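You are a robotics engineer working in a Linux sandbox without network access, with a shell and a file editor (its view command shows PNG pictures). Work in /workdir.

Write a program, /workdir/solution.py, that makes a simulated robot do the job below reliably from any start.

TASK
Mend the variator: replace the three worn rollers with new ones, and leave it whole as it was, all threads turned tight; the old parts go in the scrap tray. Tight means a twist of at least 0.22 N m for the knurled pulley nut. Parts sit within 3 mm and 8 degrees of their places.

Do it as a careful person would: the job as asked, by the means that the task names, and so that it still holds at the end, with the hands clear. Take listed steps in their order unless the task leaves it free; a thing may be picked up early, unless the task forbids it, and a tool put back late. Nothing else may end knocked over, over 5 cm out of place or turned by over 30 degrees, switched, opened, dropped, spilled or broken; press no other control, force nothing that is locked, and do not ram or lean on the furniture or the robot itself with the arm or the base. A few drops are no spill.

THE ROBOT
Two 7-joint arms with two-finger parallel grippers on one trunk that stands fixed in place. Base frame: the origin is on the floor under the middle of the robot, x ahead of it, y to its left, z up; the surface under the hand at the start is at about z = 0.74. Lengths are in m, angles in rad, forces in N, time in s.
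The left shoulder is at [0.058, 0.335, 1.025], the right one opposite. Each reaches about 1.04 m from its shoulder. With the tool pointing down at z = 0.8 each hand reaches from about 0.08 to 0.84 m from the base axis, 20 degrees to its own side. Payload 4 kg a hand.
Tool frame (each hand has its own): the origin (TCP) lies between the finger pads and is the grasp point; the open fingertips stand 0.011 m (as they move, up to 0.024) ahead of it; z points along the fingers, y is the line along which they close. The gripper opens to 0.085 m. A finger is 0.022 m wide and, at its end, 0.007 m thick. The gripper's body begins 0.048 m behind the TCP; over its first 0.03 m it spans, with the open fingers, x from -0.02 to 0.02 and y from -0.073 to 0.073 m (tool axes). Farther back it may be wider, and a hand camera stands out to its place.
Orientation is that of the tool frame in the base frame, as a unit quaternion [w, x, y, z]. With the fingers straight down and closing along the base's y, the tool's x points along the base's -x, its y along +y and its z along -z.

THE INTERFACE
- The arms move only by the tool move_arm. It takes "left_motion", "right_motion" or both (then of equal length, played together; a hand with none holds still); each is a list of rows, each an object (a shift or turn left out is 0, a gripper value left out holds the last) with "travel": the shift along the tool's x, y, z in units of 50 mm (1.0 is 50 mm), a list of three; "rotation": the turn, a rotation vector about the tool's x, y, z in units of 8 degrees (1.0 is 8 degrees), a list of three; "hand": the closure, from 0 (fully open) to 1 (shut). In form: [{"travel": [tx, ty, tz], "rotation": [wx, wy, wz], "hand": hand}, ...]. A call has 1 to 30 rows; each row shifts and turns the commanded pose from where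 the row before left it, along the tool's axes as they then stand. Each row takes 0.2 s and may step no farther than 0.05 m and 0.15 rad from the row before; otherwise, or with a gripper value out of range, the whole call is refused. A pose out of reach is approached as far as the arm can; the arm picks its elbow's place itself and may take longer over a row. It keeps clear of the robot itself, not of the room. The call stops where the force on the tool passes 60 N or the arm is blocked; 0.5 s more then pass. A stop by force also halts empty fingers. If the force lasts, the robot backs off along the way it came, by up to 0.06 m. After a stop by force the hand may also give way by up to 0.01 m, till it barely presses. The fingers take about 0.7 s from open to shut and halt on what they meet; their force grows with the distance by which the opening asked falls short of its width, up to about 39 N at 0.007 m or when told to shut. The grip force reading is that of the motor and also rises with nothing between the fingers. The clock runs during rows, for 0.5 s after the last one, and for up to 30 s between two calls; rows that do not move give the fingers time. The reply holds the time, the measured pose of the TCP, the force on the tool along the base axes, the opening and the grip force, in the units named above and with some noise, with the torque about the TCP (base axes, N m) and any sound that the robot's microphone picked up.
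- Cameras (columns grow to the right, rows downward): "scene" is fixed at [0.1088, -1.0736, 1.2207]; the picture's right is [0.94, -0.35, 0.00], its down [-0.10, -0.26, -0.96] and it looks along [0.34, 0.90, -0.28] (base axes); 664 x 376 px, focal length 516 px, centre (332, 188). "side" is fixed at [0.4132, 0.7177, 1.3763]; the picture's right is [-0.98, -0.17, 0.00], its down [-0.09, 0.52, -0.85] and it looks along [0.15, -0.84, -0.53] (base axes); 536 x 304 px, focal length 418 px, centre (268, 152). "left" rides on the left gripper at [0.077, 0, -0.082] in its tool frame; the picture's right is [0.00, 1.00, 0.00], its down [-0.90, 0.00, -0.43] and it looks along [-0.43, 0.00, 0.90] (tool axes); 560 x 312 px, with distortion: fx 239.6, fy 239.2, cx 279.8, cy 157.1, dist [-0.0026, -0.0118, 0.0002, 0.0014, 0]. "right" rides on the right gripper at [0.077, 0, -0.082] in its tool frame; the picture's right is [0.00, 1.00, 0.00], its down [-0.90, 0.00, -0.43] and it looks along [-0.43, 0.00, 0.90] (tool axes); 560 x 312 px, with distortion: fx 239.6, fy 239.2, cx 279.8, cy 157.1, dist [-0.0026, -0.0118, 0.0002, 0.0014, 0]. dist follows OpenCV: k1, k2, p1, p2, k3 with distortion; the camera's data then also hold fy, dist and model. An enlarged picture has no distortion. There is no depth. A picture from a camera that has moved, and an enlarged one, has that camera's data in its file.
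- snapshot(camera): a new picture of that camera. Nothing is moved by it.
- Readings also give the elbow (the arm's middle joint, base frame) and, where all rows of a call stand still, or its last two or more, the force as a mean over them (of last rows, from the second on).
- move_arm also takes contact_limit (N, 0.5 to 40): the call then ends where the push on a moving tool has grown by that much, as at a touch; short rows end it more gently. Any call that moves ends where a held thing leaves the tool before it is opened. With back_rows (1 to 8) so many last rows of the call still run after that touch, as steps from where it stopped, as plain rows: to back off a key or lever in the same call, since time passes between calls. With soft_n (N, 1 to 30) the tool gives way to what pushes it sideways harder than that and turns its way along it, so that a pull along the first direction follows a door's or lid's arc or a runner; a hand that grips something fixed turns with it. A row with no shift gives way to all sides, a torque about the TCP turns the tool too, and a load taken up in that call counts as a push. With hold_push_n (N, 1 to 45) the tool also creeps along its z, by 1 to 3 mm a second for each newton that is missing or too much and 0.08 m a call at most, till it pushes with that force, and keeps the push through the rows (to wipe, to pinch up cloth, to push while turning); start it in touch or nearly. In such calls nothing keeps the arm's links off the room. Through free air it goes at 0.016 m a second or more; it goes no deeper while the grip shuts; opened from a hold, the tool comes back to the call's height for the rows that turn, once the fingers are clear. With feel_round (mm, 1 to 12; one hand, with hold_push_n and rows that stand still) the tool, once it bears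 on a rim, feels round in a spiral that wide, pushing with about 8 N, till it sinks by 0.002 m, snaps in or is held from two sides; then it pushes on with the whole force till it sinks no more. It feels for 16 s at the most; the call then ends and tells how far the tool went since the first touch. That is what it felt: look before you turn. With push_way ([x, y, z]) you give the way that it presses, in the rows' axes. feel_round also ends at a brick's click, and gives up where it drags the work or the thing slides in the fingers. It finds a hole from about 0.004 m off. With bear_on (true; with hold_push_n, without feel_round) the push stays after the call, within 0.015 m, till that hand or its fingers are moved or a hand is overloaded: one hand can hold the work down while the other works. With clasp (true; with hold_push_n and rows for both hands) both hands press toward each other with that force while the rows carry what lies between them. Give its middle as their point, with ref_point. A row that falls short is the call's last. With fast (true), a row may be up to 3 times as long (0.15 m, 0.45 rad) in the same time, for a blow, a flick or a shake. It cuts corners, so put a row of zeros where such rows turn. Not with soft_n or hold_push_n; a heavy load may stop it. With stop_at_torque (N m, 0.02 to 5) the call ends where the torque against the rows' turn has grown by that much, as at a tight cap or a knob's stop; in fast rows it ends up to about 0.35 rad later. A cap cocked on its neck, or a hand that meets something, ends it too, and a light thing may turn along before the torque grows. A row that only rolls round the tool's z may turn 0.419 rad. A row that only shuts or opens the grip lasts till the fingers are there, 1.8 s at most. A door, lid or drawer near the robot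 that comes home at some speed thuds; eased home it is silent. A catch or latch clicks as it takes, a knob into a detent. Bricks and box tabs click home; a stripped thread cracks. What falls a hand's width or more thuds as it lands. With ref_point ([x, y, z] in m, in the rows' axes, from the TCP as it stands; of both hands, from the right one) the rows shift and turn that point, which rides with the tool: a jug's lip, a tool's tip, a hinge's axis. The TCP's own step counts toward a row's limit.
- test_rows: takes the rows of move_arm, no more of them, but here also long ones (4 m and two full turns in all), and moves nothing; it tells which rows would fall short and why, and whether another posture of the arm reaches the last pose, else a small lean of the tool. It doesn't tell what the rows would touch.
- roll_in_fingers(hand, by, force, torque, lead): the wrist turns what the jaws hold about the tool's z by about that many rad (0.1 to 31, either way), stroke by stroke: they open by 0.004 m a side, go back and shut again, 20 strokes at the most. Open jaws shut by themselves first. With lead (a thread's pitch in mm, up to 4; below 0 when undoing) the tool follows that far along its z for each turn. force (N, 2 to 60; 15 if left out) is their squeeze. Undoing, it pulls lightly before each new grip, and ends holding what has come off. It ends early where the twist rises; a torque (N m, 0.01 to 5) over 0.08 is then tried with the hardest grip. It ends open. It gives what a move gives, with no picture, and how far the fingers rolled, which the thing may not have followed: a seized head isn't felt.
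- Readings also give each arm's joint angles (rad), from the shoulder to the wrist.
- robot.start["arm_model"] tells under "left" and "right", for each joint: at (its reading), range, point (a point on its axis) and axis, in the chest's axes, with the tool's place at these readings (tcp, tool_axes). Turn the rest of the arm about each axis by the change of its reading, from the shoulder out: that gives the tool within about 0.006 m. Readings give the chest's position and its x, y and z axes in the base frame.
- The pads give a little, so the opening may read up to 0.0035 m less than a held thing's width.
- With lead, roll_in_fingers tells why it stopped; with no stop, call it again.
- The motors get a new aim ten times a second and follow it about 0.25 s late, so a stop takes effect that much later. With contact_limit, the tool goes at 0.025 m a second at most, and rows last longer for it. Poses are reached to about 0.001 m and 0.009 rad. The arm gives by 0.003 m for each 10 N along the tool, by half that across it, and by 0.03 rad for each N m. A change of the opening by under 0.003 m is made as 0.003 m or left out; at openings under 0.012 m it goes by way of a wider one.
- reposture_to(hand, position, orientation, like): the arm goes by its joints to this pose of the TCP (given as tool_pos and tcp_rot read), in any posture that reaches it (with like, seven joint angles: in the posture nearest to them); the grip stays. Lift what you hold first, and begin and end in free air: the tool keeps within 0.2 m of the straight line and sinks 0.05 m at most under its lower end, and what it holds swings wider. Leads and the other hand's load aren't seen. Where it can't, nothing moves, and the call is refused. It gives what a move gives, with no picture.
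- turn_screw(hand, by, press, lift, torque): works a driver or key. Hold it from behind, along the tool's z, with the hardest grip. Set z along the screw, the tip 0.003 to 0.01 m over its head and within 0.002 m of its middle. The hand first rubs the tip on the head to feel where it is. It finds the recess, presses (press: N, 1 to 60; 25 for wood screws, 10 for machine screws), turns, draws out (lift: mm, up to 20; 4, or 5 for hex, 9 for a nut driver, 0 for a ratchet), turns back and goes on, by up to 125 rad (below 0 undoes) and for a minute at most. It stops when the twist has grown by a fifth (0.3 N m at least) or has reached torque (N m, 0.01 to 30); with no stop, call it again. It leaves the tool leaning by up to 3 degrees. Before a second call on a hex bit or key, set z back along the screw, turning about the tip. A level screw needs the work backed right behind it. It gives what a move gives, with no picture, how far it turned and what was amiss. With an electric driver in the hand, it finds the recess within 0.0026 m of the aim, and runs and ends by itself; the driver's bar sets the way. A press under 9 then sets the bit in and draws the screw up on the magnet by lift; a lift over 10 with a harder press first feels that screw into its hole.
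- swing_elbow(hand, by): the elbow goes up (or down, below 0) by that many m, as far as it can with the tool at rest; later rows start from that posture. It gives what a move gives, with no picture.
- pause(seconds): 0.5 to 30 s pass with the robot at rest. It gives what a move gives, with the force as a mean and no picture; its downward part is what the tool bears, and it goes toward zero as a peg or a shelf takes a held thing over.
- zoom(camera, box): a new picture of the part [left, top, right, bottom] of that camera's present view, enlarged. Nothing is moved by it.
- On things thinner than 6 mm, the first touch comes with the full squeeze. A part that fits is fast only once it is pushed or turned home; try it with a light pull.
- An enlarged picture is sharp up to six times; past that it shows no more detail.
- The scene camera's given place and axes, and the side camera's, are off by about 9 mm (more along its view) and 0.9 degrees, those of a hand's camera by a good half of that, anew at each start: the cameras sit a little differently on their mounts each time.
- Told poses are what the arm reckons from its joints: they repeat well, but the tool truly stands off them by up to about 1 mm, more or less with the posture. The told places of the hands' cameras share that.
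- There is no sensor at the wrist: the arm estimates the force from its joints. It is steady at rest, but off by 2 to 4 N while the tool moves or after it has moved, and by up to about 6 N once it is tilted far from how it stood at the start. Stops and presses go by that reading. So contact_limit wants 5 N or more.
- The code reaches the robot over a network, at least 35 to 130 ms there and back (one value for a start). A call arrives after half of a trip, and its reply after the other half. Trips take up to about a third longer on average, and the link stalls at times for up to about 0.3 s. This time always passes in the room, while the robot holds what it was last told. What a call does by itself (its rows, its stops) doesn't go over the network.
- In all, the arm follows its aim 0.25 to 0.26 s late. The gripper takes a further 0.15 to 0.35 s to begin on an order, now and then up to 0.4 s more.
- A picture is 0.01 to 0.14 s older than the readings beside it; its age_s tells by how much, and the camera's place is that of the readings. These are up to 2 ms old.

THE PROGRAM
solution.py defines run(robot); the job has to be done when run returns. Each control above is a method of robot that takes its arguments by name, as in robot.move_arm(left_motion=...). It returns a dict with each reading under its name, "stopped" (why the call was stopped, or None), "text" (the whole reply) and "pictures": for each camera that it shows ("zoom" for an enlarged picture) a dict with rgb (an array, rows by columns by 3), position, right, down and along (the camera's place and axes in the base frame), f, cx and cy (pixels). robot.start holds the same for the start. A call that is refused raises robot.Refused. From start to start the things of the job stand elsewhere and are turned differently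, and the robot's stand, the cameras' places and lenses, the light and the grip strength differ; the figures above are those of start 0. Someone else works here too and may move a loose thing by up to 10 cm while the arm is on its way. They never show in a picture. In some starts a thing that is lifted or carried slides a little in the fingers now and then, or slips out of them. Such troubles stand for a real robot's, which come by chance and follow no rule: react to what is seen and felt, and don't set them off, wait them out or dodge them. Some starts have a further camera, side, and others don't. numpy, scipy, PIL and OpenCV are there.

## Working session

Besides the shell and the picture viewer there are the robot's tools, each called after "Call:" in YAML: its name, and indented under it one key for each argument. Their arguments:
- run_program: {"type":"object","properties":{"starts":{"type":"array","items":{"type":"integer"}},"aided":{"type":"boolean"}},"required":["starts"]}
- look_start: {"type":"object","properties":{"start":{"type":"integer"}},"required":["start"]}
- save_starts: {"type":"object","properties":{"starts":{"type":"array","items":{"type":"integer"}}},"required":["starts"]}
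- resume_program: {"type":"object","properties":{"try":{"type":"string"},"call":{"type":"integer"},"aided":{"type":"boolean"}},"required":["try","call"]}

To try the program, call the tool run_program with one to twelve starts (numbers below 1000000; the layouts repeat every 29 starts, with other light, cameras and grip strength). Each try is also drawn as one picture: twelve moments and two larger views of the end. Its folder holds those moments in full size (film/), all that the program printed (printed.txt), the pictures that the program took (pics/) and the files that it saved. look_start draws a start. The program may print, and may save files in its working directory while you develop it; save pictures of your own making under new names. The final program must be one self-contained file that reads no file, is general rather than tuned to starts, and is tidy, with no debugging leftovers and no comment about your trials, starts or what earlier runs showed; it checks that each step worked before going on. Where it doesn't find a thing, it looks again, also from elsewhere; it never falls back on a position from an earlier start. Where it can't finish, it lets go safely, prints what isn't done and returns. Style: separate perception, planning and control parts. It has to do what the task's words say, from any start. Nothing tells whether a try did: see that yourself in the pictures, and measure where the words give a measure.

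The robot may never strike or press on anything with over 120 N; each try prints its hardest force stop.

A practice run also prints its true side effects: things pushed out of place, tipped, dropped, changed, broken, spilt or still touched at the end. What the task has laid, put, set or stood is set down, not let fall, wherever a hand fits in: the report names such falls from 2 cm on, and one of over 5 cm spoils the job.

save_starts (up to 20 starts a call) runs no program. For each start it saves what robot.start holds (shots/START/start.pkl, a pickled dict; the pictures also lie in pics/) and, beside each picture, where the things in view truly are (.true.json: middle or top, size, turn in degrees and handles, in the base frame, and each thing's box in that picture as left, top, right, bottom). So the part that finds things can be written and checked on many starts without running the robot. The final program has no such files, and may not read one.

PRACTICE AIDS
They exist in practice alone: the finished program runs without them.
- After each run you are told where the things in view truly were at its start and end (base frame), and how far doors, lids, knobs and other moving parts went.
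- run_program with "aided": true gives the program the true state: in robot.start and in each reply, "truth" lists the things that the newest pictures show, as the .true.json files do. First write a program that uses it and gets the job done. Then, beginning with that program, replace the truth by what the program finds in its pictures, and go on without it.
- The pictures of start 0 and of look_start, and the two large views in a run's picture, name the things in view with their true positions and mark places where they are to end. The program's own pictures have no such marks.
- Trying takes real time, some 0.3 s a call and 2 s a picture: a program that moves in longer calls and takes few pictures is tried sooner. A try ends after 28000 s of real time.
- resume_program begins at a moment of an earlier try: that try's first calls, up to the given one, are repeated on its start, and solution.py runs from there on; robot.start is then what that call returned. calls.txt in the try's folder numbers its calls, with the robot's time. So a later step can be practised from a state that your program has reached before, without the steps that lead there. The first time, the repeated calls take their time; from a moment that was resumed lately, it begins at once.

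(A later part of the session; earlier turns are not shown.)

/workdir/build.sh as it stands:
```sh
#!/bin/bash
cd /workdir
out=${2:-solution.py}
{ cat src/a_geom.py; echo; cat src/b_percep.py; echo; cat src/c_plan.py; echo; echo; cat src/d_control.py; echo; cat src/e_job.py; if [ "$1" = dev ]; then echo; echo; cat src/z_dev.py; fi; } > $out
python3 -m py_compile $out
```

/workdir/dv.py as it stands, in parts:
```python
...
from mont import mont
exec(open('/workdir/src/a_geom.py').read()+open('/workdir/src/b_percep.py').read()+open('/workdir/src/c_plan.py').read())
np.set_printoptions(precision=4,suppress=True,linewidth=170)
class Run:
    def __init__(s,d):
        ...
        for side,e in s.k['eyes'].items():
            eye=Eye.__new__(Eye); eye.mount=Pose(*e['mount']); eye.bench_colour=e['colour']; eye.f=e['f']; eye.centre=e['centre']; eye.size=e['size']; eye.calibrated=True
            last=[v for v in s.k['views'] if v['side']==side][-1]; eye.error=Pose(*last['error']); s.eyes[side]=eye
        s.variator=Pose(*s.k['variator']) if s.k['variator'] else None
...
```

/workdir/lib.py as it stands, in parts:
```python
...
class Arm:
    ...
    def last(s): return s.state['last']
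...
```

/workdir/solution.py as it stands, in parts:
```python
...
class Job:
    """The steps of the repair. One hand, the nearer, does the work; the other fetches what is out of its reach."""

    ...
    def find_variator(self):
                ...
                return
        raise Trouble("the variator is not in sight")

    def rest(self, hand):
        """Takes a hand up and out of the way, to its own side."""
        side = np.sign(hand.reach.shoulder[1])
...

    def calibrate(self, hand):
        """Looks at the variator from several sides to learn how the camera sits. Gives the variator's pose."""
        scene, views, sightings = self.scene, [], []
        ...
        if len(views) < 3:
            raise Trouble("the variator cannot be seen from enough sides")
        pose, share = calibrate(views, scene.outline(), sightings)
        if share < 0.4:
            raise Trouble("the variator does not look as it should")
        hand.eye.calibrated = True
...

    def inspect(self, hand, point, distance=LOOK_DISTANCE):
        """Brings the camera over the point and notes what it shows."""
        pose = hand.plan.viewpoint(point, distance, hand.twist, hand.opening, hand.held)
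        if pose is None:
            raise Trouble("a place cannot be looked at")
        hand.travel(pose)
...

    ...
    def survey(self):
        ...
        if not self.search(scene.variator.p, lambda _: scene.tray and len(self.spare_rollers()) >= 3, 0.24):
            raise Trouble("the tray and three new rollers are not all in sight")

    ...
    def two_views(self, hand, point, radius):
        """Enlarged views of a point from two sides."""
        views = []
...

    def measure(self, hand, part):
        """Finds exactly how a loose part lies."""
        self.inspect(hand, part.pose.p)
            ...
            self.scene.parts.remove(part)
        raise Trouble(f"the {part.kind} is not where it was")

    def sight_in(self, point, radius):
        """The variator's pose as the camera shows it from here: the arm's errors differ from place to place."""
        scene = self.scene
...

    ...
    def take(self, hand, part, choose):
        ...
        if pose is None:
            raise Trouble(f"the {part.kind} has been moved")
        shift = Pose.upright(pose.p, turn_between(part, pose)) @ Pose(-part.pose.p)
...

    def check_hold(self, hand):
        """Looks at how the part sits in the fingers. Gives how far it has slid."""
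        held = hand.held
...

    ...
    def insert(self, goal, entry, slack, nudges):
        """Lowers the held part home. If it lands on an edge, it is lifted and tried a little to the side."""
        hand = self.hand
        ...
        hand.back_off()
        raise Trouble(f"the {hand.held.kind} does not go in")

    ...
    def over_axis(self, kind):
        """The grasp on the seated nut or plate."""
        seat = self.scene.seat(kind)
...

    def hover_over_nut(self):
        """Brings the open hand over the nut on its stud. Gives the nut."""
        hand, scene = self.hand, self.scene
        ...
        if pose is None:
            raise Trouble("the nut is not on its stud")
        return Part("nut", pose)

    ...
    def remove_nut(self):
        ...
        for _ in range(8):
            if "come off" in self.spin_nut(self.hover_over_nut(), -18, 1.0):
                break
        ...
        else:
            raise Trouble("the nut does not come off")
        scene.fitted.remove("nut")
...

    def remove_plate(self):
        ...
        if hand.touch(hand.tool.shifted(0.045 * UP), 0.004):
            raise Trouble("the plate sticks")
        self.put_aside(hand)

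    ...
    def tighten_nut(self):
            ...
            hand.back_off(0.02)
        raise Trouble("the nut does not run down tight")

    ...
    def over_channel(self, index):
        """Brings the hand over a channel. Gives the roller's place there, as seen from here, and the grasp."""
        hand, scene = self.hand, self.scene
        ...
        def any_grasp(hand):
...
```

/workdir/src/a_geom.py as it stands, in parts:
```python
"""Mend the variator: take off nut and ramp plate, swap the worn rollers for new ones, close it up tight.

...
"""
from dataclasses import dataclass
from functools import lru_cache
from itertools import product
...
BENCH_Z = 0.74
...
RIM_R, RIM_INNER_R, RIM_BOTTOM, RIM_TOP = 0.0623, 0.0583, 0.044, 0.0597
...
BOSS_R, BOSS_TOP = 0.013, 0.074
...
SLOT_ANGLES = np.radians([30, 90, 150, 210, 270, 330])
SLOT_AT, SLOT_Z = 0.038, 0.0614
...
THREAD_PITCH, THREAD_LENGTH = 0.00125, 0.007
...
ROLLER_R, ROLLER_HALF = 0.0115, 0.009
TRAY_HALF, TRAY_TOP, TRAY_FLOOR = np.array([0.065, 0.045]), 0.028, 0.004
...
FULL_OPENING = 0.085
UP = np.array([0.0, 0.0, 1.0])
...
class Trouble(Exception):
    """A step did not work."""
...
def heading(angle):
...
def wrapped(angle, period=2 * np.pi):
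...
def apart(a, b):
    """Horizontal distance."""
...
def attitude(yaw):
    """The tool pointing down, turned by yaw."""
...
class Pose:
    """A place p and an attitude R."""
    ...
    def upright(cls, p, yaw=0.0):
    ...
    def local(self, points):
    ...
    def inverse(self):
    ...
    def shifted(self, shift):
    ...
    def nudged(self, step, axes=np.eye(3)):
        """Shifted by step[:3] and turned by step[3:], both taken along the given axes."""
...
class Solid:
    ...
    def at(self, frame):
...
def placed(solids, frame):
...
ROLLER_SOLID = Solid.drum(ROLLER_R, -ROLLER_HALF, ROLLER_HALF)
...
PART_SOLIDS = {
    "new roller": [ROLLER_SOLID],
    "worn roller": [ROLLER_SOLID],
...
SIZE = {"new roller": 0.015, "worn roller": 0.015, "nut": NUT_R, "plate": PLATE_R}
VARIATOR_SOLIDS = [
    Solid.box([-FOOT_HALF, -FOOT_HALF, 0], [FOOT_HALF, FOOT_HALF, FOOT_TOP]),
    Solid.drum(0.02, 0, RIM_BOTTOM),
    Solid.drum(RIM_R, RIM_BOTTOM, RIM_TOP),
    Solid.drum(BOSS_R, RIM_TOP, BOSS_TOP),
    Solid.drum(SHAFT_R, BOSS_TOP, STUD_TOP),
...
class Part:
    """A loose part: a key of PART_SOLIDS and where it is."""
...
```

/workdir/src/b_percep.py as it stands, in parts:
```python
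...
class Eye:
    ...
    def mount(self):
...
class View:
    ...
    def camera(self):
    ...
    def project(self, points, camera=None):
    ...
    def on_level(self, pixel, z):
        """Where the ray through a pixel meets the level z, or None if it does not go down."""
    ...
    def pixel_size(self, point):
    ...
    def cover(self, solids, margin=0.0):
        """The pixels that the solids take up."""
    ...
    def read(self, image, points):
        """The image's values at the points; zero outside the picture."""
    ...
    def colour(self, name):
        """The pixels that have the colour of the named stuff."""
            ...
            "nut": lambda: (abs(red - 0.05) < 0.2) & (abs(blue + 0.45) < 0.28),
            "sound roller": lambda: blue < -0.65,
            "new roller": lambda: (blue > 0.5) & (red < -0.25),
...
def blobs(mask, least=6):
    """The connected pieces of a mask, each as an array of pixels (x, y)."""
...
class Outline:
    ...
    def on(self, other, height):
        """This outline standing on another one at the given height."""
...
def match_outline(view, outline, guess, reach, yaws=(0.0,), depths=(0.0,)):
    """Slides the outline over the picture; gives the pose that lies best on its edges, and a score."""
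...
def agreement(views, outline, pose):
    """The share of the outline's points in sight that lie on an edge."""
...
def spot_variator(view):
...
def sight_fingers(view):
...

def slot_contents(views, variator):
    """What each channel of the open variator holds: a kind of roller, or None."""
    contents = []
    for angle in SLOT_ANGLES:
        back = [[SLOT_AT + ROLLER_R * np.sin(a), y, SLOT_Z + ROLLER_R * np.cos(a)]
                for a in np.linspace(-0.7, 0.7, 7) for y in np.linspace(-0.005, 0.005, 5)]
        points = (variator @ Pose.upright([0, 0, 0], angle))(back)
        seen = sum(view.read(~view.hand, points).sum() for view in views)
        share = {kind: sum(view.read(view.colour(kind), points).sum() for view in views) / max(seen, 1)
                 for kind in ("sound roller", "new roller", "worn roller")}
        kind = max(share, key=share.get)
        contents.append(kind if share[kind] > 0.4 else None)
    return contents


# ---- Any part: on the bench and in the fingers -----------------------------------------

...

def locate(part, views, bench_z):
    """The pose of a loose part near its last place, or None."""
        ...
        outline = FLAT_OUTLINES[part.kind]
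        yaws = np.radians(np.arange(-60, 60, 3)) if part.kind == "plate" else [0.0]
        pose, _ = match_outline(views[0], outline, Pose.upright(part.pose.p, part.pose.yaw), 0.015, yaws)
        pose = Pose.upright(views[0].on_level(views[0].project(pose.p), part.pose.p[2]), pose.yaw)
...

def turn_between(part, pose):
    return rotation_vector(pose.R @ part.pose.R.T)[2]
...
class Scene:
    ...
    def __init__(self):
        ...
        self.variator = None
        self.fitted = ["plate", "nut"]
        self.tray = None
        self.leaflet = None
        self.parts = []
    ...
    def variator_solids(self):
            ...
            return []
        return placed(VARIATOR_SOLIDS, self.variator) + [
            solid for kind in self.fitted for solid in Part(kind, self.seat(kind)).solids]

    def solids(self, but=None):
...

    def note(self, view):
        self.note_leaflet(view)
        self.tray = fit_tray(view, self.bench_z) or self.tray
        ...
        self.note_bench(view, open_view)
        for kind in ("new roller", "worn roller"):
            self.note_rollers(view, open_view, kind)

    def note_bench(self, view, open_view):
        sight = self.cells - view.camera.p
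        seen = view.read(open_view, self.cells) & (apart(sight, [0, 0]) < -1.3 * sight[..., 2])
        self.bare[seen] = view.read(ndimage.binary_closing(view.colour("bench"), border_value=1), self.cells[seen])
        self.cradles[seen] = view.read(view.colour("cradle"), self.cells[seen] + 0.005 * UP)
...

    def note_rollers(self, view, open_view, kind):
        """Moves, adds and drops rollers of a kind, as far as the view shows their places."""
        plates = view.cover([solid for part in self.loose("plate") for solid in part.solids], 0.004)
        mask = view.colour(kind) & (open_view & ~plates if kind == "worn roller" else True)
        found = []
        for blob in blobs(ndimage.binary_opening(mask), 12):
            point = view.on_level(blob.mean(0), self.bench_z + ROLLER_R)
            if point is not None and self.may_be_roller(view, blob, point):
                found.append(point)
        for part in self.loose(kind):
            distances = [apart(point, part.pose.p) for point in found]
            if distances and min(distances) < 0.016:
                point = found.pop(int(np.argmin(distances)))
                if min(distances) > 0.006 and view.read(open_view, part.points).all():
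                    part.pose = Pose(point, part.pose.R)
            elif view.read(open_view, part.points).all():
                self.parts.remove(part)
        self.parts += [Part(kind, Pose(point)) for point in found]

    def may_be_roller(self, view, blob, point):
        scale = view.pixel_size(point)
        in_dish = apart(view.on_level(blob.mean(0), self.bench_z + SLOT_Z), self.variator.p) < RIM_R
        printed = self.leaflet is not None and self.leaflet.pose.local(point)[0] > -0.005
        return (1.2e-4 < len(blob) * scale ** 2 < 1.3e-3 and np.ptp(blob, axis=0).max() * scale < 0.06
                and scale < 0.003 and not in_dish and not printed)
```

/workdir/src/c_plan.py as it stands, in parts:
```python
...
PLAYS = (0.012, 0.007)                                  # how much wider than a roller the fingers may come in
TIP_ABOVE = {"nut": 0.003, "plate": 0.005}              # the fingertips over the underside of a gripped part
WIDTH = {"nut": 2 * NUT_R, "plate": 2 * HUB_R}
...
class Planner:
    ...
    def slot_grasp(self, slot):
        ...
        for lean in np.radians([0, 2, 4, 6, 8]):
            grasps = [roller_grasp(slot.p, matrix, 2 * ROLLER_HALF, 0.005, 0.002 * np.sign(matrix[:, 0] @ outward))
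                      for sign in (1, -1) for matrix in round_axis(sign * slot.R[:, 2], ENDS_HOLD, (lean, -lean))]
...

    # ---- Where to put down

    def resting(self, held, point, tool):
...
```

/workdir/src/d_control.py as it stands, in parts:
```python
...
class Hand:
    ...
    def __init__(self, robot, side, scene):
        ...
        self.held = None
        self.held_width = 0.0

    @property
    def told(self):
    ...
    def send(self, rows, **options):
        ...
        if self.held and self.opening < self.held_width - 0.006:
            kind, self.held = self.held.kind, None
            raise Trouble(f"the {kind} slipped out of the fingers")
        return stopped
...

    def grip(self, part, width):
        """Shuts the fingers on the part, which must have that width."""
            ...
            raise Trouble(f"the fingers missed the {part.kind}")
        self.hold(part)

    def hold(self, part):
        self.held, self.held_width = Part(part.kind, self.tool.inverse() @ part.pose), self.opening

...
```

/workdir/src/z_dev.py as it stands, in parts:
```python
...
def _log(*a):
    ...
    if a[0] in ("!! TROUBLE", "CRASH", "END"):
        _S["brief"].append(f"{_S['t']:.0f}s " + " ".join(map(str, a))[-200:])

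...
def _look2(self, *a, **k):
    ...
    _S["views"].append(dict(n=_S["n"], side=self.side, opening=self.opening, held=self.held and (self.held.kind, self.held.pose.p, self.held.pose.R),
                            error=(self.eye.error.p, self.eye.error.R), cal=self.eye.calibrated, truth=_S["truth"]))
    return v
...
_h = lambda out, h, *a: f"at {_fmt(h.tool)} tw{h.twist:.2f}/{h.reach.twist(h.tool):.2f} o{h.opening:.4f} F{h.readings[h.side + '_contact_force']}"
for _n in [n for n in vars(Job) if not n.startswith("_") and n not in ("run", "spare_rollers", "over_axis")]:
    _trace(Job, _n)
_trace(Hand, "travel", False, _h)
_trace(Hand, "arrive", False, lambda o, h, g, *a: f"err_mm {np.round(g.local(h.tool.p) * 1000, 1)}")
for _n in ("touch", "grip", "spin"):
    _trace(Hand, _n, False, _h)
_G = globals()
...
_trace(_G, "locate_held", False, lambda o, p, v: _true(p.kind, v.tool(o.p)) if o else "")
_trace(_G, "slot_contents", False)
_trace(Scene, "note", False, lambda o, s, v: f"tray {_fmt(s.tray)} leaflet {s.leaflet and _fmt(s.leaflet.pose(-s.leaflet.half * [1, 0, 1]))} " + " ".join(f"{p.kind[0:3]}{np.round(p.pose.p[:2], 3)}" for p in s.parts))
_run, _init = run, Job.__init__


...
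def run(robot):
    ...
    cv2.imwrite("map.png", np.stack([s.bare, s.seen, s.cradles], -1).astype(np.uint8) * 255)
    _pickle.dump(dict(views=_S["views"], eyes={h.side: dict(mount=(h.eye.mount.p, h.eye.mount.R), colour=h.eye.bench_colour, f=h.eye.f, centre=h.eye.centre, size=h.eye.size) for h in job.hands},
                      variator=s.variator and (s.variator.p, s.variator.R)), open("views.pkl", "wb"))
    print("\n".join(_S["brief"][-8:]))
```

```bash
cd /workdir && python3 - <<'E'
p='src/b_percep.py'; s=open(p).read()
a=s.index('def slot_contents'); b=s.index('# ---- Any part')
s=s[:a]+'''def slot_contents(views, variator):
    """What each channel of the open variator holds: a kind of roller, or None."""
    contents = []
    for angle in SLOT_ANGLES:
        back = [[SLOT_AT + ROLLER_R * np.sin(a), y, SLOT_Z + ROLLER_R * np.cos(a)]
                for a in np.linspace(-0.7, 0.7, 7) for y in np.linspace(-0.005, 0.005, 5)]
        points = (variator @ Pose.upright([0, 0, 0], angle))(back)
        seen = sum(view.read(~view.hand, points).sum() for view in views)
        share = {kind: sum(view.read(view.colour(kind), points).sum() for view in views) / max(seen, 1)
                 for kind in ("sound roller", "new roller", "worn roller")}
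        kind = max(share, key=share.get)
        contents.append(kind if share[kind] > 0.5 else None)
    return contents


'''+s[b:]
s=s.replace('''def locate(part, views, bench_z):''','''def flat_yaws(kind):
    return np.radians(np.arange(-60, 60, 3)) if kind == "plate" else [0.0]


def spot_flat(view, kind, mask, level):
    """The pose of the nut or the plate if it lies at about that level within the mask, else None."""
    outline, size = FLAT_OUTLINES[kind], SIZE[kind]
    best, most = None, 0.55
    for blob in blobs(ndimage.binary_opening(view.colour(kind) & mask), 40):
        points = [view.on_level(pixel, level) for pixel in blob[::7]]
        cells, counts = np.unique(np.round([p[:2] / size for p in points if p is not None]), axis=0, return_counts=True)
        for cell in cells[counts > 0.3 * counts.max(initial=0)]:
            guess = Pose([*cell * size, level])
            pose, _ = match_outline(view, outline, guess, 0.8 * size, flat_yaws(kind))
            pose = fit_outline([view], outline, pose, [0.005, 0.005, 0.005, 0.05, 0.05, 0.05 * (kind == "plate")])
            share = agreement([view], outline, pose)
            if share > most:
                best, most = Pose.upright(view.on_level(view.project(pose.p), level), pose.yaw), share
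    return best


def locate(part, views, bench_z):''')
s=s.replace('''        yaws = np.radians(np.arange(-60, 60, 3)) if part.kind == "plate" else [0.0]
        pose, _ = match_outline(views[0], outline, Pose.upright(part.pose.p, part.pose.yaw), 0.015, yaws)''','''        pose, _ = match_outline(views[0], outline, Pose.upright(part.pose.p, part.pose.yaw), 0.02, flat_yaws(part.kind))''')
s=s.replace('''        self.fitted = ["plate", "nut"]
''','''        self.fitted = ["plate", "nut"]
        self.channels = None
''')
s=s.replace('''        return placed(VARIATOR_SOLIDS, self.variator) + [
            solid for kind in self.fitted for solid in Part(kind, self.seat(kind)).solids]
''','''        rollers = [ROLLER_SOLID.at(self.slot(i)) for i in range(6)
                   if not self.fitted and (self.channels is None or self.channels[i])]
        return placed(VARIATOR_SOLIDS, self.variator) + rollers + [
            solid for kind in self.fitted for solid in Part(kind, self.seat(kind)).solids]
''')
s=s.replace('''    def note(self, view):
        self.note_leaflet(view)''','''    def note(self, view, missing=()):
        """Takes in a wide view. Of nut and plate, only those that are missing are looked for."""
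        self.note_leaflet(view)''')
s=s.replace('''        for kind in ("new roller", "worn roller"):
            self.note_rollers(view, open_view, kind)
''','''        for kind in FLAT_OUTLINES:
            pose = spot_flat(view, kind, open_view, self.bench_z) if kind in missing else None
            self.parts += [Part(kind, pose)] if pose else []
        for kind in ("new roller", "worn roller"):
            self.note_rollers(view, open_view, kind)
''')
a=s.index('    def note_rollers')
s=s[:a]+'''    def note_rollers(self, view, open_view, kind):
        """Moves, adds and drops rollers of a kind, as far as the view shows their places."""
        plates = view.cover([solid for part in self.loose("plate") for solid in part.solids], 0.004)
        mask = view.colour(kind) & (open_view & ~plates if kind == "worn roller" else True)
        found = [point for blob in blobs(ndimage.binary_fill_holes(ndimage.binary_opening(mask)), 12)
                 for point in self.rollers_in(view, blob, kind)]
        for part in self.loose(kind):
            distances = [apart(point, part.pose.p) for point in found]
            in_view = view.read(open_view, part.points).all() and self.steep(view, part.pose.p)
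            if distances and min(distances) < 0.016:
                point = found.pop(int(np.argmin(distances)))
                if min(distances) > 0.006 and in_view:
                    part.pose = Pose(point, part.pose.R)
            elif in_view:
                self.parts.remove(part)
        self.parts += [Part(kind, Pose(point)) for point in found if self.steep(view, point)]

    @staticmethod
    def steep(view, points):
        """Whether the camera looks down on the points steeply enough to place them."""
        sight = points - view.camera.p
        return apart(sight, [0, 0]) < -1.3 * sight[..., 2]

    def rollers_in(self, view, blob, kind):
        """The places of the rollers that a patch of their colour can be."""
        point = view.on_level(blob.mean(0), self.bench_z + ROLLER_R)
        if point is None or apart(view.on_level(blob.mean(0), self.bench_z + SLOT_Z), self.variator.p) < RIM_R:
            return []
        scale = view.pixel_size(point)
        area = len(blob) * scale ** 3 / np.linalg.norm(point - view.camera.p) * view.f
        printed = self.leaflet is not None and self.leaflet.pose.local(point)[0] > -0.005
        if printed or not 1.2e-4 < area < 1.8e-3 or np.ptp(blob, axis=0).max() * scale > 0.08:
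            return []
        if kind == "worn roller":
            ring = point + 0.026 * np.array([heading(a) for a in np.arange(24) * np.pi / 12])
            if view.read(view.colour("bench") | view.colour("tray") | view.colour("cradle"), ring).mean() < 0.55:
                return []
        along = np.linalg.svd(blob - blob.mean(0), full_matrices=False)[2][0]
        pieces = np.array_split(blob[np.argsort(blob @ along)], max(1, round(area / 4.9e-4)))
        return [view.on_level(piece.mean(0), self.bench_z + ROLLER_R) for piece in pieces]

'''
s=s.replace('''        sight = self.cells - view.camera.p
        seen = view.read(open_view, self.cells) & (apart(sight, [0, 0]) < -1.3 * sight[..., 2])
''','''        seen = view.read(open_view, self.cells) & self.steep(view, self.cells)
''')
s=s.replace('''def turn_between(part, pose):''','''def ground_shows(view, ground, point, radius):
    """Whether the disc round the point is all bench, or all tray, as far as it is in sight."""
    points = point + np.array([r * radius * heading(a) for r in (0.3, 0.65, 1) for a in np.arange(24) * np.pi / 12])
    return view.read(view.colour(ground), points).sum() >= 0.8 * view.read(~view.hand, points).sum()


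def turn_between(part, pose):''')
open(p,'w').write(s)

p='src/c_plan.py'; s=open(p).read()
s=s.replace("0.005, 0.002 * np.sign(matrix[:, 0] @ outward))","0.005, INWARD * np.sign(matrix[:, 0] @ outward))")
s=s.replace("TIP_ABOVE = {","INWARD = 0.003                                          # how far the fingers keep off a channel's middle\nTIP_ABOVE = {")
open(p,'w').write(s)
E
cat > src/e_job.py <<'E'
# ======================================================================================
# The job
# ======================================================================================

TIGHTENING_TORQUE = 0.4
LOOK_DISTANCE, SURVEY_DISTANCE = 0.19, 0.34
COUNTS = {"plate": 1, "nut": 1, "new roller": 3, "worn roller": 3}
MOST_FAILURES, MOST_STEPS = 8, 150

# Small changes of aim, in tool axes, for a part that does not go in at once.
PLATE_NUDGES = [[x, 0, 0, 0, 0, turn] for x, turn in
                [(0, 0), (0, 0.015), (0, -0.015), (0.001, 0), (-0.001, 0), (0, 0.035), (0, -0.035)]]
NUT_NUDGES = [[0] * 6] + [[*radius * heading(angle), 0, 0, 0] for radius, count in ((0.0013, 6), (0.0026, 6))
                          for angle in np.arange(count) * 2 * np.pi / count]
ROLLER_NUDGES = [[0, y, 0, 0, 0, 0] for y in (0, 0.0008, -0.0008, 0.0016, -0.0016)]


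class Job:
    """The steps of the repair. One hand, the nearer, does the work; the other fetches what is out of its reach."""

    def __init__(self, robot):
        self.robot = robot
        self.scene = Scene()
        self.hands = [Hand(robot, side, self.scene) for side in ("left", "right")]
        self.hand, self.helper = self.hands
        self.surveyed = self.channels_checked = self.tray_checked = self.tight = False
        self.misfit = None              # the held part, if it has to be set down and gripped anew
        self.nut_seat_z = None
        self.last_trouble_at = None

    # ---- What to do next

    @property
    def renewed(self):
        return self.scene.channels is not None and self.scene.channels.count("new roller") == 3

    def missing(self):
        """The kinds of which a part is not accounted for."""
        scene = self.scene
        known = ([part.kind for part in scene.parts + [hand.held for hand in self.hands] if part]
                 + scene.fitted + (scene.channels or ["worn roller"] * 3))
        return [kind for kind, count in COUNTS.items() if known.count(kind) < count]

    def next_step(self):
        """The step that the state of things calls for, with its arguments; None when the job is done."""
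        scene, hand = self.scene, self.hand
        strays = [part for part in scene.loose("worn roller") if not scene.in_tray(part.pose.p)]
        if not hand.eye.calibrated:
            return self.find_variator,
        if self.helper.held:
            return self.put_aside, self.helper
        if hand.held:
            return self.step_with(hand.held)
        if not self.surveyed:
            return self.survey,
        if not scene.fitted and not self.channels_checked:
            return self.look_in_channels,
        if self.missing():
            return self.find_missing,
        if strays:
            return self.take_stray, strays[0]
        if not self.renewed:
            if scene.fitted:
                return (self.take_off_nut if "nut" in scene.fitted else self.take_off_plate),
            if "worn roller" in scene.channels:
                return self.take_out_roller, scene.channels.index("worn roller")
            return self.take_new_roller, scene.channels.index(None)
        for kind in ("plate", "nut"):
            if kind not in scene.fitted:
                return self.take_flat, scene.loose(kind)[0]
        if not self.tight:
            return self.tighten_nut,
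        return None if self.tray_checked else (self.look_in_tray,)

    def step_with(self, held):
        scene = self.scene
        if held.kind == "worn roller":
            return self.put_in_tray,
        if held is not self.misfit:
            if held.kind == "new roller" and not scene.fitted and None in scene.channels:
                return self.seat_roller, scene.channels.index(None)
            if held.kind == "plate" and self.renewed:
                return self.seat_plate,
            if held.kind == "nut" and self.renewed and scene.fitted:
                return self.start_nut,
        return self.put_aside, self.hand

    def run(self):
        """Works till the job is done or the same step keeps failing. Gives what went wrong, if it is not done."""
        failures = Counter()
        for _ in range(MOST_STEPS):
            step = self.next_step()
            if step is None:
                return None
            try:
                step[0](*step[1:])
            except (Trouble, self.robot.Refused) as trouble:
                failures[step[0]] += 1
                if failures[step[0]] >= MOST_FAILURES:
                    return str(trouble)
                self.recover()
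        return "the work does not come to an end"

    def recover(self):
        """After a step went wrong: gets the hands clear, and doubts what may have changed."""
        for hand in self.hands:
            with suppress(Trouble, self.robot.Refused):
                if hand.lost_at is not None:
                    self.last_trouble_at, hand.lost_at, self.channels_checked = hand.lost_at, None, False
                if hand.plan.room([hand.tool], hand.opening, hand.held) < 0.015:
                    hand.back_off()
                if not hand.held:
                    hand.open(max(hand.opening, 0.03))
                    hand.straighten()
                if hand is self.helper and not hand.held:
                    self.rest(hand)

    def withdraw(self):
        """Sets down whatever is still held and takes both hands away."""
        for hand in self.hands:
            with suppress(Trouble, self.robot.Refused):
                if hand.held:
                    self.put_aside(hand)
            with suppress(Trouble, self.robot.Refused):
                self.rest(hand)

    def undone(self):
        """What is left of the job, in words."""
        scene = self.scene
        scrapped = sum(scene.in_tray(part.pose.p) for part in scene.loose("worn roller"))
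        return [words for words, done in (("the new rollers are not all in", self.renewed),
                                          ("the worn rollers are not all in the tray", scrapped >= 3),
                                          ("the ramp plate is off", "plate" in scene.fitted),
                                          ("the nut is not tight", self.tight)) if not done]

    # ---- Finding things

    def find_variator(self):
        scene = self.scene
        for hand in self.hands:
            hand.straighten()
        for shift in ([0, 0, 0], [0.1, 0, 0], [0, 0.12, 0], [-0.15, 0, 0.03]):
            sightings = []
            for hand, sign in zip(self.hands, (1, -1)):
                if any(shift):
                    hand.slide(hand.reach.raised(hand.tool.shifted(np.multiply(shift, [1, sign, 1])), 0), BRISK)
                view = hand.look()
                sightings.append((*spot_variator(view), view))
            scene.variator, score, view = max(sightings, key=lambda sighting: sighting[1])
            if score > 0.3:
                scene.note_leaflet(view)
                self.hand, self.helper = sorted(self.hands, key=lambda h: apart(h.reach.shoulder, scene.variator.p))
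                self.rest(self.helper)
                scene.variator = self.calibrate(self.hand)
                return
        raise Trouble("the variator is not in sight")

    def rest(self, hand):
        """Takes a hand up and out of the way, to its own side."""
        side = np.sign(hand.reach.shoulder[1])
        point = hand.reach.shoulder + [0.4, side * 0.14, 0]
        if np.linalg.norm(hand.tool.p - point) > 0.02:
            hand.travel(Pose(point, attitude(hand.reach.facing(point, np.clip(hand.twist, 1.2, 2 * np.pi - 1.2)))))

    def calibrate(self, hand):
        """Looks at the variator from several sides to learn how the camera sits. Gives the variator's pose."""
        scene, views, sightings = self.scene, [], []
        guess, twists = scene.variator, np.linspace(1.1, 2 * np.pi - 1.1, 3)[::1 if hand.twist < np.pi else -1]
        hand.open(FULL_OPENING)
        for distance, stands, tilts in ((0.3, twists[:2], (0.35, 0.5, 0.7)), (LOOK_DISTANCE, twists[::-1], TILTS)):
            for pose in hand.plan.viewpoints(guess(BOSS_TOP * UP), distance, stands, hand.opening, None, tilts, 0.06):
                hand.travel(pose)
                views.append(hand.look(guess(0.05 * UP), 0.105))
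                sightings.append(sight_variator(views[-1], scene.outline(), guess))
                guess = Pose.upright([*sightings[-1].p[:2], BENCH_Z], sightings[-1].yaw)
        if len(views) < 3:
            raise Trouble("the variator cannot be seen from enough sides")
        pose, share = calibrate(views, scene.outline(), sightings)
        if share < 0.4:
            raise Trouble("the variator does not look as it should")
        hand.open(0.045)
        fingers = sight_fingers(hand.look(hand.tool([0, 0, 0.01]), 0.026))
        if fingers is None:
            raise Trouble("the camera does not show the fingertips")
        hand.eye.fingers, hand.eye.calibrated = fingers, True
        return pose

    def inspect(self, hand, point, distance=LOOK_DISTANCE):
        """Brings the camera over the point and notes what it shows."""
        pose = hand.plan.viewpoint(point, distance, hand.twist, hand.opening, hand.held)
        if pose is None:
            raise Trouble("a place cannot be looked at")
        hand.travel(pose)
        self.scene.note(hand.look(), self.missing())

    def search(self, near, found, thorough=0.0):
        """Looks over the bench outward from a point, at least as far as thorough, till found() says so."""
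        scene, hand = self.scene, self.hand
        scene.seen[:] = False
        x, y = np.meshgrid(np.arange(0.3, 0.86, 0.08), np.arange(-0.48, 0.5, 0.08))
        points = np.stack([x.ravel(), y.ravel(), np.full(x.size, scene.bench_z)], 1)
        for point in sorted(points, key=lambda p: apart(p, near)):
            if found() and apart(point, near) > thorough:
                break
            if scene.unseen(point) and hand.plan.viewpoint(point, SURVEY_DISTANCE, np.pi, hand.opening, hand.held):
                self.inspect(hand, point, SURVEY_DISTANCE)
        return found()

    def survey(self):
        scene = self.scene
        scene.bench_z, scene.leaflet = scene.variator.p[2], None
        if not self.search(scene.variator.p, lambda: scene.tray and not self.missing(), 0.24):
            raise Trouble("the tray and three new rollers are not all in sight")
        self.surveyed = True

    def find_missing(self):
        near = self.scene.variator.p if self.last_trouble_at is None else self.last_trouble_at
        if not self.search(near, lambda: not self.missing()):
            self.channels_checked = False
            raise Trouble(f"a {self.missing()[0]} cannot be found")

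    def two_views(self, hand, point, radius):
        """Enlarged views of a point from two sides."""
        views = []
        for _ in range(2):
            twist = hand.twist + len(views) * np.copysign(1.7, np.pi - hand.twist)
            pose = hand.plan.viewpoint(point, LOOK_DISTANCE, twist, hand.opening, hand.held)
            if pose is None:
                raise Trouble("a place cannot be looked at")
            hand.travel(pose)
            views.append(hand.look(point, radius))
        return views

    def measure(self, hand, part):
        """Finds exactly how a loose part lies."""
        self.last_trouble_at = part.pose.p
        self.inspect(hand, part.pose.p)
        if part in self.scene.parts:
            pose = locate(part, self.two_views(hand, part.pose.p, SIZE[part.kind] + 0.02), self.scene.bench_z)
            if pose is not None:
                part.pose = pose
                return
            self.scene.parts.remove(part)
        raise Trouble(f"the {part.kind} is not where it was")

    def sight_in(self, point, radius):
        """The variator's pose as the camera shows it from here: the arm's errors differ from place to place."""
        scene = self.scene
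        view = self.hand.look(point, radius)
        pose = fit_outline([view], scene.outline(), scene.variator, [0.001, 0.001, 0, 0, 0, 0.002])
        if agreement([view], scene.outline(), pose) < 0.4:
            raise Trouble("the variator does not look as it should")
        return pose

    # ---- Taking and putting

    def take(self, hand, part, grasp):
        """Picks a loose part up, after a last look from over it."""
        hand.open(grasp.opening)
        hand.travel(grasp.hover)
        pose = locate_again(part, hand.look(part.pose.p, SIZE[part.kind] + 0.012))
        if pose is None:
            raise Trouble(f"the {part.kind} has been moved")
        shift = Pose.upright(pose.p, turn_between(part, pose)) @ Pose(-part.pose.p)
        part.pose, tool = shift @ part.pose, shift @ grasp.tool
        hand.close_in(Grasp(tool, grasp.opening, grasp.width), part, 0.0006)
        self.scene.parts.remove(part)
        hand.slide(hand.tool.shifted(0.03 * UP))

    def check_hold(self, hand):
        """Looks at how the part sits in the fingers."""
        held = hand.held
        pose = locate_held(held, hand.look(hand.tool(held.pose.p), SIZE[held.kind] + 0.008, at_load=True))
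        if pose is None:
            self.misfit = held
        else:
            held.pose = pose

    def put_down(self, hand, pose, ground):
        """Sets the held part down at a tool pose, after a look at whether that place is still free."""
        held, rest = hand.held, pose @ hand.held.pose
        hand.travel(pose.shifted(HOVER * UP))
        floor = np.array([*rest.p[:2], self.scene.bench_z + TRAY_FLOOR * (ground == "tray")])
        if not ground_shows(hand.look(), ground, floor, SIZE[held.kind] + 0.004):
            self.inspect(hand, floor, SURVEY_DISTANCE)
            raise Trouble(f"the place for the {held.kind} is not free")
        self.check_hold(hand)
        pose = Pose(rest.p - pose.R @ held.pose.p, pose.R)
        hand.slide(pose.shifted(0.012 * UP))
        hand.touch(pose.shifted(-0.004 * UP))
        self.scene.parts.append(Part(held.kind, Pose(rest.p, hand.tool.R @ held.pose.R)))
        hand.open(hand.opening + 0.009)
        hand.back_off()

    def put_aside(self, hand):
        self.put_down(hand, hand.plan.free_spot(hand.held, hand.tool, hand.opening + 0.009, self.hand.reach), "bench")
        if hand is self.helper:
            self.rest(hand)

    def put_in_tray(self):
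        hand = self.hand
        self.put_down(hand, hand.plan.tray_spot(hand.held, hand.tool, hand.opening + 0.009), "tray")
        self.look_in_tray()

    def look_in_tray(self):
        self.inspect(self.hand, self.scene.tray.p, 0.24)
        self.tray_checked = self.tight

    def insert(self, goal, entry, slack, nudges):
        """Lowers the held part home. If it lands on an edge, it is lifted and tried a little to the side."""
        hand = self.hand
        for nudge in nudges:
            aim = goal.nudged(np.array(nudge, float), goal.R)
            hand.arrive(aim.shifted(entry * UP))
            hand.touch(hand.tool.shifted((goal.p[2] - 0.002 - hand.tool.p[2]) * UP))
            if hand.tool.p[2] - goal.p[2] < slack:
                return
        self.misfit, self.channels_checked = hand.held, False
        raise Trouble(f"the {hand.held.kind} does not go in")

    # ---- Nut and plate

    def over_axis(self, kind):
        """The grasp on the seated nut or plate."""
        seat = self.scene.seat(kind)
        return flat_grasp(Part(kind, seat), self.hand.reach.facing(seat.p))

    def hover_over_nut(self):
        """Brings the open hand over the nut on its stud. Gives the nut."""
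        hand, scene = self.hand, self.scene
        grasp = self.over_axis("nut")
        hand.open(grasp.opening)
        hand.travel(grasp.hover)
        pose = nut_on_stud(hand.look(scene.seat("nut").p, 0.035), scene.seat("nut"))
        if pose is None:
            scene.fitted.remove("nut")
            raise Trouble("the nut is not on its stud")
        return Part("nut", pose)

    def spin_nut(self, nut, angle, torque):
        """Turns the nut. The arm rolls about the told tool, so that is what is set on the stud's axis."""
        hand = self.hand
        hand.arrive(flat_grasp(nut, hand.tool.yaw + np.pi).tool @ Pose(hand.eye.fingers.p * [1, 1, 0]))
        return hand.spin(angle, torque)

    def take_off_nut(self):
        hand, scene = self.hand, self.scene
        if self.nut_seat_z is None:
            hand.travel(self.over_axis("nut").hover)
            scene.variator = self.sight_in(scene.seat("plate").p, 0.075)
            self.nut_seat_z = self.hover_over_nut().pose.p[2]
        for _ in range(6):
            if "come off" in self.spin_nut(self.hover_over_nut(), -18, 1.0):
                seat = scene.seat("nut")
                pose = nut_on_stud(hand.look(seat(0.015 * UP), 0.035), seat) or seat.shifted(0.013 * UP)
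                hand.grip(Part("nut", pose), WIDTH["nut"])
                scene.fitted.remove("nut")
                hand.back_off(0.025)
                return
            hand.back_off(0.02)
        raise Trouble("the nut does not come off")

    def take_off_plate(self):
        hand, scene = self.hand, self.scene
        grasp = self.over_axis("plate")
        hand.open(grasp.opening)
        hand.travel(grasp.hover)
        hand.close_in(grasp, Part("plate", scene.seat("plate")))
        scene.fitted.remove("plate")
        self.channels_checked = False
        if hand.touch(hand.tool.shifted(0.045 * UP), 0.004):
            raise Trouble("the plate sticks")

    def take_flat(self, part):
        """Picks the nut or the plate up so that the hand is turned midway when it is put on."""
        hand, seat = self.hand, self.scene.seat(part.kind)
        hand.open(WIDTH[part.kind] + 0.013)
        self.measure(hand, part)
        yaw = hand.reach.facing(part.pose.p)
        if part.kind == "plate":
            yaw = hand.reach.facing(seat.p) + wrapped(part.pose.yaw - seat.yaw, 2 * np.pi / 3)
        self.take(hand, part, flat_grasp(part, yaw))

    def seat_plate(self):
        hand, scene = self.hand, self.scene
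        seat, grasp = scene.seat("plate"), self.over_axis("plate")
        hand.travel(grasp.hover)
        self.check_hold(hand)
        yaw = (hand.tool @ hand.held.pose).yaw
        home = Pose.upright(seat.p, yaw + wrapped(seat.yaw - yaw, 2 * np.pi / 3))
        self.insert(home @ hand.held.pose.inverse(), 0.034, 0.002, PLATE_NUDGES)
        hand.open(grasp.opening)
        scene.fitted.append("plate")
        hand.back_off()
        self.sight_in(seat.p, 0.075)

    def start_nut(self):
        hand, scene = self.hand, self.scene
        grasp = self.over_axis("nut")
        hand.travel(grasp.hover)
        self.check_hold(hand)
        start = Pose.upright(scene.seat("nut")(THREAD_LENGTH * UP), (hand.tool @ hand.held.pose).yaw)
        self.insert(start @ hand.held.pose.inverse(), 0.009, 0.0025, NUT_NUDGES)
        hand.open(grasp.opening)
        scene.fitted.append("nut")
        hand.back_off(0.02)

    def tighten_nut(self):
        hand, twisted = self.hand, False
        for _ in range(9):
            nut = self.hover_over_nut()
            if twisted and nut.pose.p[2] < self.nut_seat_z + 0.0008:
                self.tight = True
                return
            twisted = "torque" in self.spin_nut(nut, 18, TIGHTENING_TORQUE)
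            hand.back_off(0.02)
        raise Trouble("the nut does not run down tight")

    # ---- Rollers

    def look_in_channels(self):
        """Checks what the channels hold. Till one has been emptied, what is not yellow is worn."""
        scene = self.scene
        seen = slot_contents(self.two_views(self.hand, scene.variator(SLOT_Z * UP), 0.07), scene.variator)
        if seen.count("sound roller") != 3:
            raise Trouble("the channels do not look as they should")
        before, lost = scene.channels or ["worn roller"] * 6, "worn roller" in self.missing()
        scene.channels = [now if now in ("sound roller", "new roller") or lost and was is None
                          else was if was == "worn roller" else None for now, was in zip(seen, before)]
        self.channels_checked = True

    def over_channel(self, index):
        """Brings the hand over a channel. Gives the roller's place there, as seen from here, and the grasp."""
        hand, scene = self.hand, self.scene
        hand.travel(hand.plan.slot_grasp(scene.slot(index)).hover)
        slot = self.sight_in(scene.slot(index).p, 0.045) @ scene.variator.inverse() @ scene.slot(index)
        return slot, hand.plan.slot_grasp(slot)

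    def take_out_roller(self, index):
        hand, scene = self.hand, self.scene
        hand.open(hand.plan.slot_grasp(scene.slot(index)).opening)
        slot, grasp = self.over_channel(index)
        hand.close_in(grasp, Part("worn roller", slot))
        scene.channels[index] = None
        hand.slide(hand.tool.shifted(HOVER * UP))

    def take_stray(self, roller):
        self.hand.open(0.03)
        self.measure(self.hand, roller)
        self.take_anyhow(roller)

    def take_anyhow(self, roller):
        """Picks a roller up in any way, with whichever hand reaches it, to be set down elsewhere."""
        able = [(hand.plan.any_grasp(roller), hand) for hand in (self.hand, self.helper)]
        able = [(grasp.tool.tilt + 0.5 * (hand is self.helper), hand) for grasp, hand in able if grasp]
        if not able:
            raise Trouble(f"a {roller.kind} cannot be gripped")
        hand = min(able, key=lambda choice: choice[0])[1]
        if hand is self.helper:
            self.rest(self.hand)
            if not hand.eye.calibrated:
                self.calibrate(hand)
            self.measure(hand, roller)
        grasp = hand.plan.any_grasp(roller)
        if grasp is None:
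            raise Trouble(f"a {roller.kind} cannot be gripped")
        self.take(hand, roller, grasp)
        self.misfit = hand.held

    def take_new_roller(self, index):
        hand, scene = self.hand, self.scene
        offset = hand.plan.slot_grasp(scene.slot(index)).tool.local(scene.slot(index).p)[0]
        roller = min(scene.loose("new roller"), key=lambda part: apart(part.pose.p, hand.reach.shoulder))
        hand.open(0.03)
        self.measure(hand, roller)
        grasp = hand.plan.ends_grasp(roller, offset)
        if grasp is None:
            self.take_anyhow(roller)
        else:
            self.take(hand, roller, grasp)

    def seat_roller(self, index):
        hand, scene = self.hand, self.scene
        slot, grasp = self.over_channel(index)
        self.check_hold(hand)
        slid = hand.held.pose.p - grasp.tool.local(slot.p)
        if hand.held is self.misfit or abs(slid[0]) > 0.0018 or not -0.004 < slid[2] < 0.006:
            self.misfit = hand.held
            return
        self.insert(grasp.tool @ Pose(-slid), 0.013, 0.004, ROLLER_NUDGES)
        hand.open(grasp.opening)
        scene.channels[index] = "new roller"
        self.channels_checked = not self.renewed
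        hand.back_off()


def run(robot):
    job = Job(robot)
    trouble = job.run()
    job.withdraw()
    if trouble:
        print(f"Not done: {'; '.join(job.undone())}. Reason: {trouble}.")
E
python3 - <<'E'
p='/workdir/src/a_geom.py'; s=open(p).read()
s=s.replace("from dataclasses import dataclass\n","from collections import Counter\nfrom contextlib import suppress\nfrom dataclasses import dataclass\n")
open(p,'w').write(s)
p='/workdir/src/c_plan.py'; s=open(p).read()
s=s.replace('''    # ---- Where to put down
''','''    def any_grasp(self, roller):
        grasps = filter(None, [self.ends_grasp(roller), self.side_grasp(roller)])
        return min(grasps, key=lambda grasp: grasp.tool.tilt, default=None)

    # ---- Where to put down
''')
open(p,'w').write(s)
p='/workdir/src/d_control.py'; s=open(p).read()
s=s.replace('''        self.held_width = 0.0
''','''        self.held_width = 0.0
        self.lost_at = None
''')
s=s.replace('''            kind, self.held = self.held.kind, None
''','''            kind, self.held, self.lost_at = self.held.kind, None, self.tool.p
''')
s=s.replace('''    def grip(self, part, width):''','''    def close_in(self, grasp, part, within=0.0003):
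        """Goes down round the part and grips it."""
        self.arrive(grasp.tool @ Pose(-0.025 * UP), within)
        self.touch(grasp.tool, 0.003)
        if np.linalg.norm(self.tool.p - grasp.tool.p) > 0.003:
            raise Trouble(f"the fingers met something over the {part.kind}")
        self.grip(part, grasp.width)

    def grip(self, part, width):''')
s=s.replace('''        self.hold(part)

    def hold(self, part):
''','')
open(p,'w').write(s)
E
sed -n '/def grip/,/def spin/p' src/d_control.py; grep -n "Refused" -r lib.py e1.py | head -3
```

```text
    def grip(self, part, width):
        """Shuts the fingers on the part, which must have that width."""
        self.send([{"hand": 1.0}, {}, {}])
        if abs(self.opening - width) > 0.004:
            self.open(width + 0.006)
            raise Trouble(f"the fingers missed the {part.kind}")
        self.held, self.held_width = Part(part.kind, self.tool.inverse() @ part.pose), self.opening

    def spin(self, angle, torque):
```

```bash
cd /workdir && python3 - <<'E'
p='src/z_dev.py'; s=open(p).read()
s=s.replace('''n not in ("run", "spare_rollers", "over_axis")]''','''n not in ("run", "renewed", "over_axis", "missing", "next_step", "step_with", "undone")]''')
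s=s.replace('''_trace(_G, "slot_contents", False)''','''_trace(_G, "slot_contents", False)
_trace(_G, "sight_fingers", False)
_trace(_G, "spot_flat", False)
_trace(_G, "ground_shows", False)''')
s=s.replace("lambda o, s, v: f\"tray","lambda o, s, v, *a: f\"tray")
s=s.replace('''error=(self.eye.error.p, self.eye.error.R),''','''error=(self.eye.error.p, self.eye.error.R), fingers=self.eye.fingers.p,''')
s=s.replace("mount=(h.eye.mount.p, h.eye.mount.R)","mount=(h.eye.told_mount.p, h.eye.told_mount.R)")
s=s.replace('''_trace(Hand, "arrive", False, lambda o, h, g, *a: f"err_mm {np.round(g.local(h.tool.p) * 1000, 1)}")''','''_play, _arrive = Hand.play, Hand.arrive


def _play2(self, poses, **k):
    out = _play(self, poses, **k)
    _S.setdefault("errs", []).append(np.round(poses[-1].local(self.tool.p) * 1000, 1) if poses else None)
    return out


def _arrive2(self, goal, *a):
    _S["errs"] = []
    _arrive(self, goal, *a)
    _log("arrive", _fmt(goal), "errs", *_S["errs"])


Hand.play, Hand.arrive = _play2, _arrive2''')
s=s.replace('''for _n in ("touch", "grip", "spin"):
    _trace(Hand, _n, False, _h)''','''for _n in ("grip", "spin", "straighten"):
    _trace(Hand, _n, False, _h)
_trace(Hand, "touch", False, lambda o, h, g, *a: f"err_mm {np.round(g.local(h.tool.p) * 1000, 1)} F{h.readings[h.side + '_contact_force']}")''')
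s=s.replace('''_S["brief"].append(f"{_S['t']:.0f}s " + " ".join(map(str, a))[-200:])''','''_S["brief"].append(f"{_S['t']:.0f}s " + " ".join(map(str, a)).replace("!! TROUBLE ", "")[-200:])''')
s=s.replace('print("\\n".join(_S["brief"][-8:]))','print("; ".join(_S["brief"][:5] + _S["brief"][5:][-3:]))')
open(p,'w').write(s)
p='dv.py'; s=open(p).read()
s=s.replace("eye.mount=Pose(*e['mount'])","eye.told_mount=Pose(*e['mount'])").replace("eye.error=Pose(*last['error']);","eye.error=Pose(*last['error']); eye.fingers=Pose(last.get('fingers',[0,0,0]));")
open(p,'w').write(s)
E
./build.sh dev; python3 -m pyflakes solution.py 2>/dev/null | head; cat > /tmp/a.py <<'E'
import sys,time; sys.path.insert(0,'/workdir')
from dv import *
import glob
for d in sorted(glob.glob('/workdir/runs/012_*')):
    r=Run(d.split('/')[-1])
    if len(r.meta)<12: continue
    print(d[-8:],*[(lambda p: p and np.round(p.p*1000,1))(sight_fingers(r.view(n))) for n in sorted(r.meta)[-3:]])
E
python3 /tmp/a.py
```

```text
2_start1 [ 1.1 -0.5  0.4] [ 1.2 -0.5  0.5] [ 0.9 -0.5  1. ]
_start12 [0.5 0.8 1. ] [0.5 0.8 1.3] [0.7 0.8 1. ]
_start17 [ 0.1 -0.6 -0.8] [ 0.2 -0.6 -0.7] [ 0.2 -0.6 -0.6]
_start19 [-1.  -0.2  0.3] [-1.2 -0.2  0.4] [-1.1 -0.2  0.5]
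2_start2 [-0.7 -0.7  1.2] [-0.7 -0.7  1.4] [-0.8 -0.7  1.7]
_start22 [ 0.1 -1.   0.8] [ 0.3 -1.   0.8] [ 0.2 -1.   1. ]
_start23 [1.2 0.  0.5] [1.2 0.  0.7] [0.8 0.  1.5]
_start27 [-0.8  0.3  0.9] [-0.6  0.3  0.8] [-0.5  0.3  0.6]
2_start6 [-0.7 -1.1  0.6] [-0.7 -1.1  0.8] [-0.9 -1.1  1.2]
```

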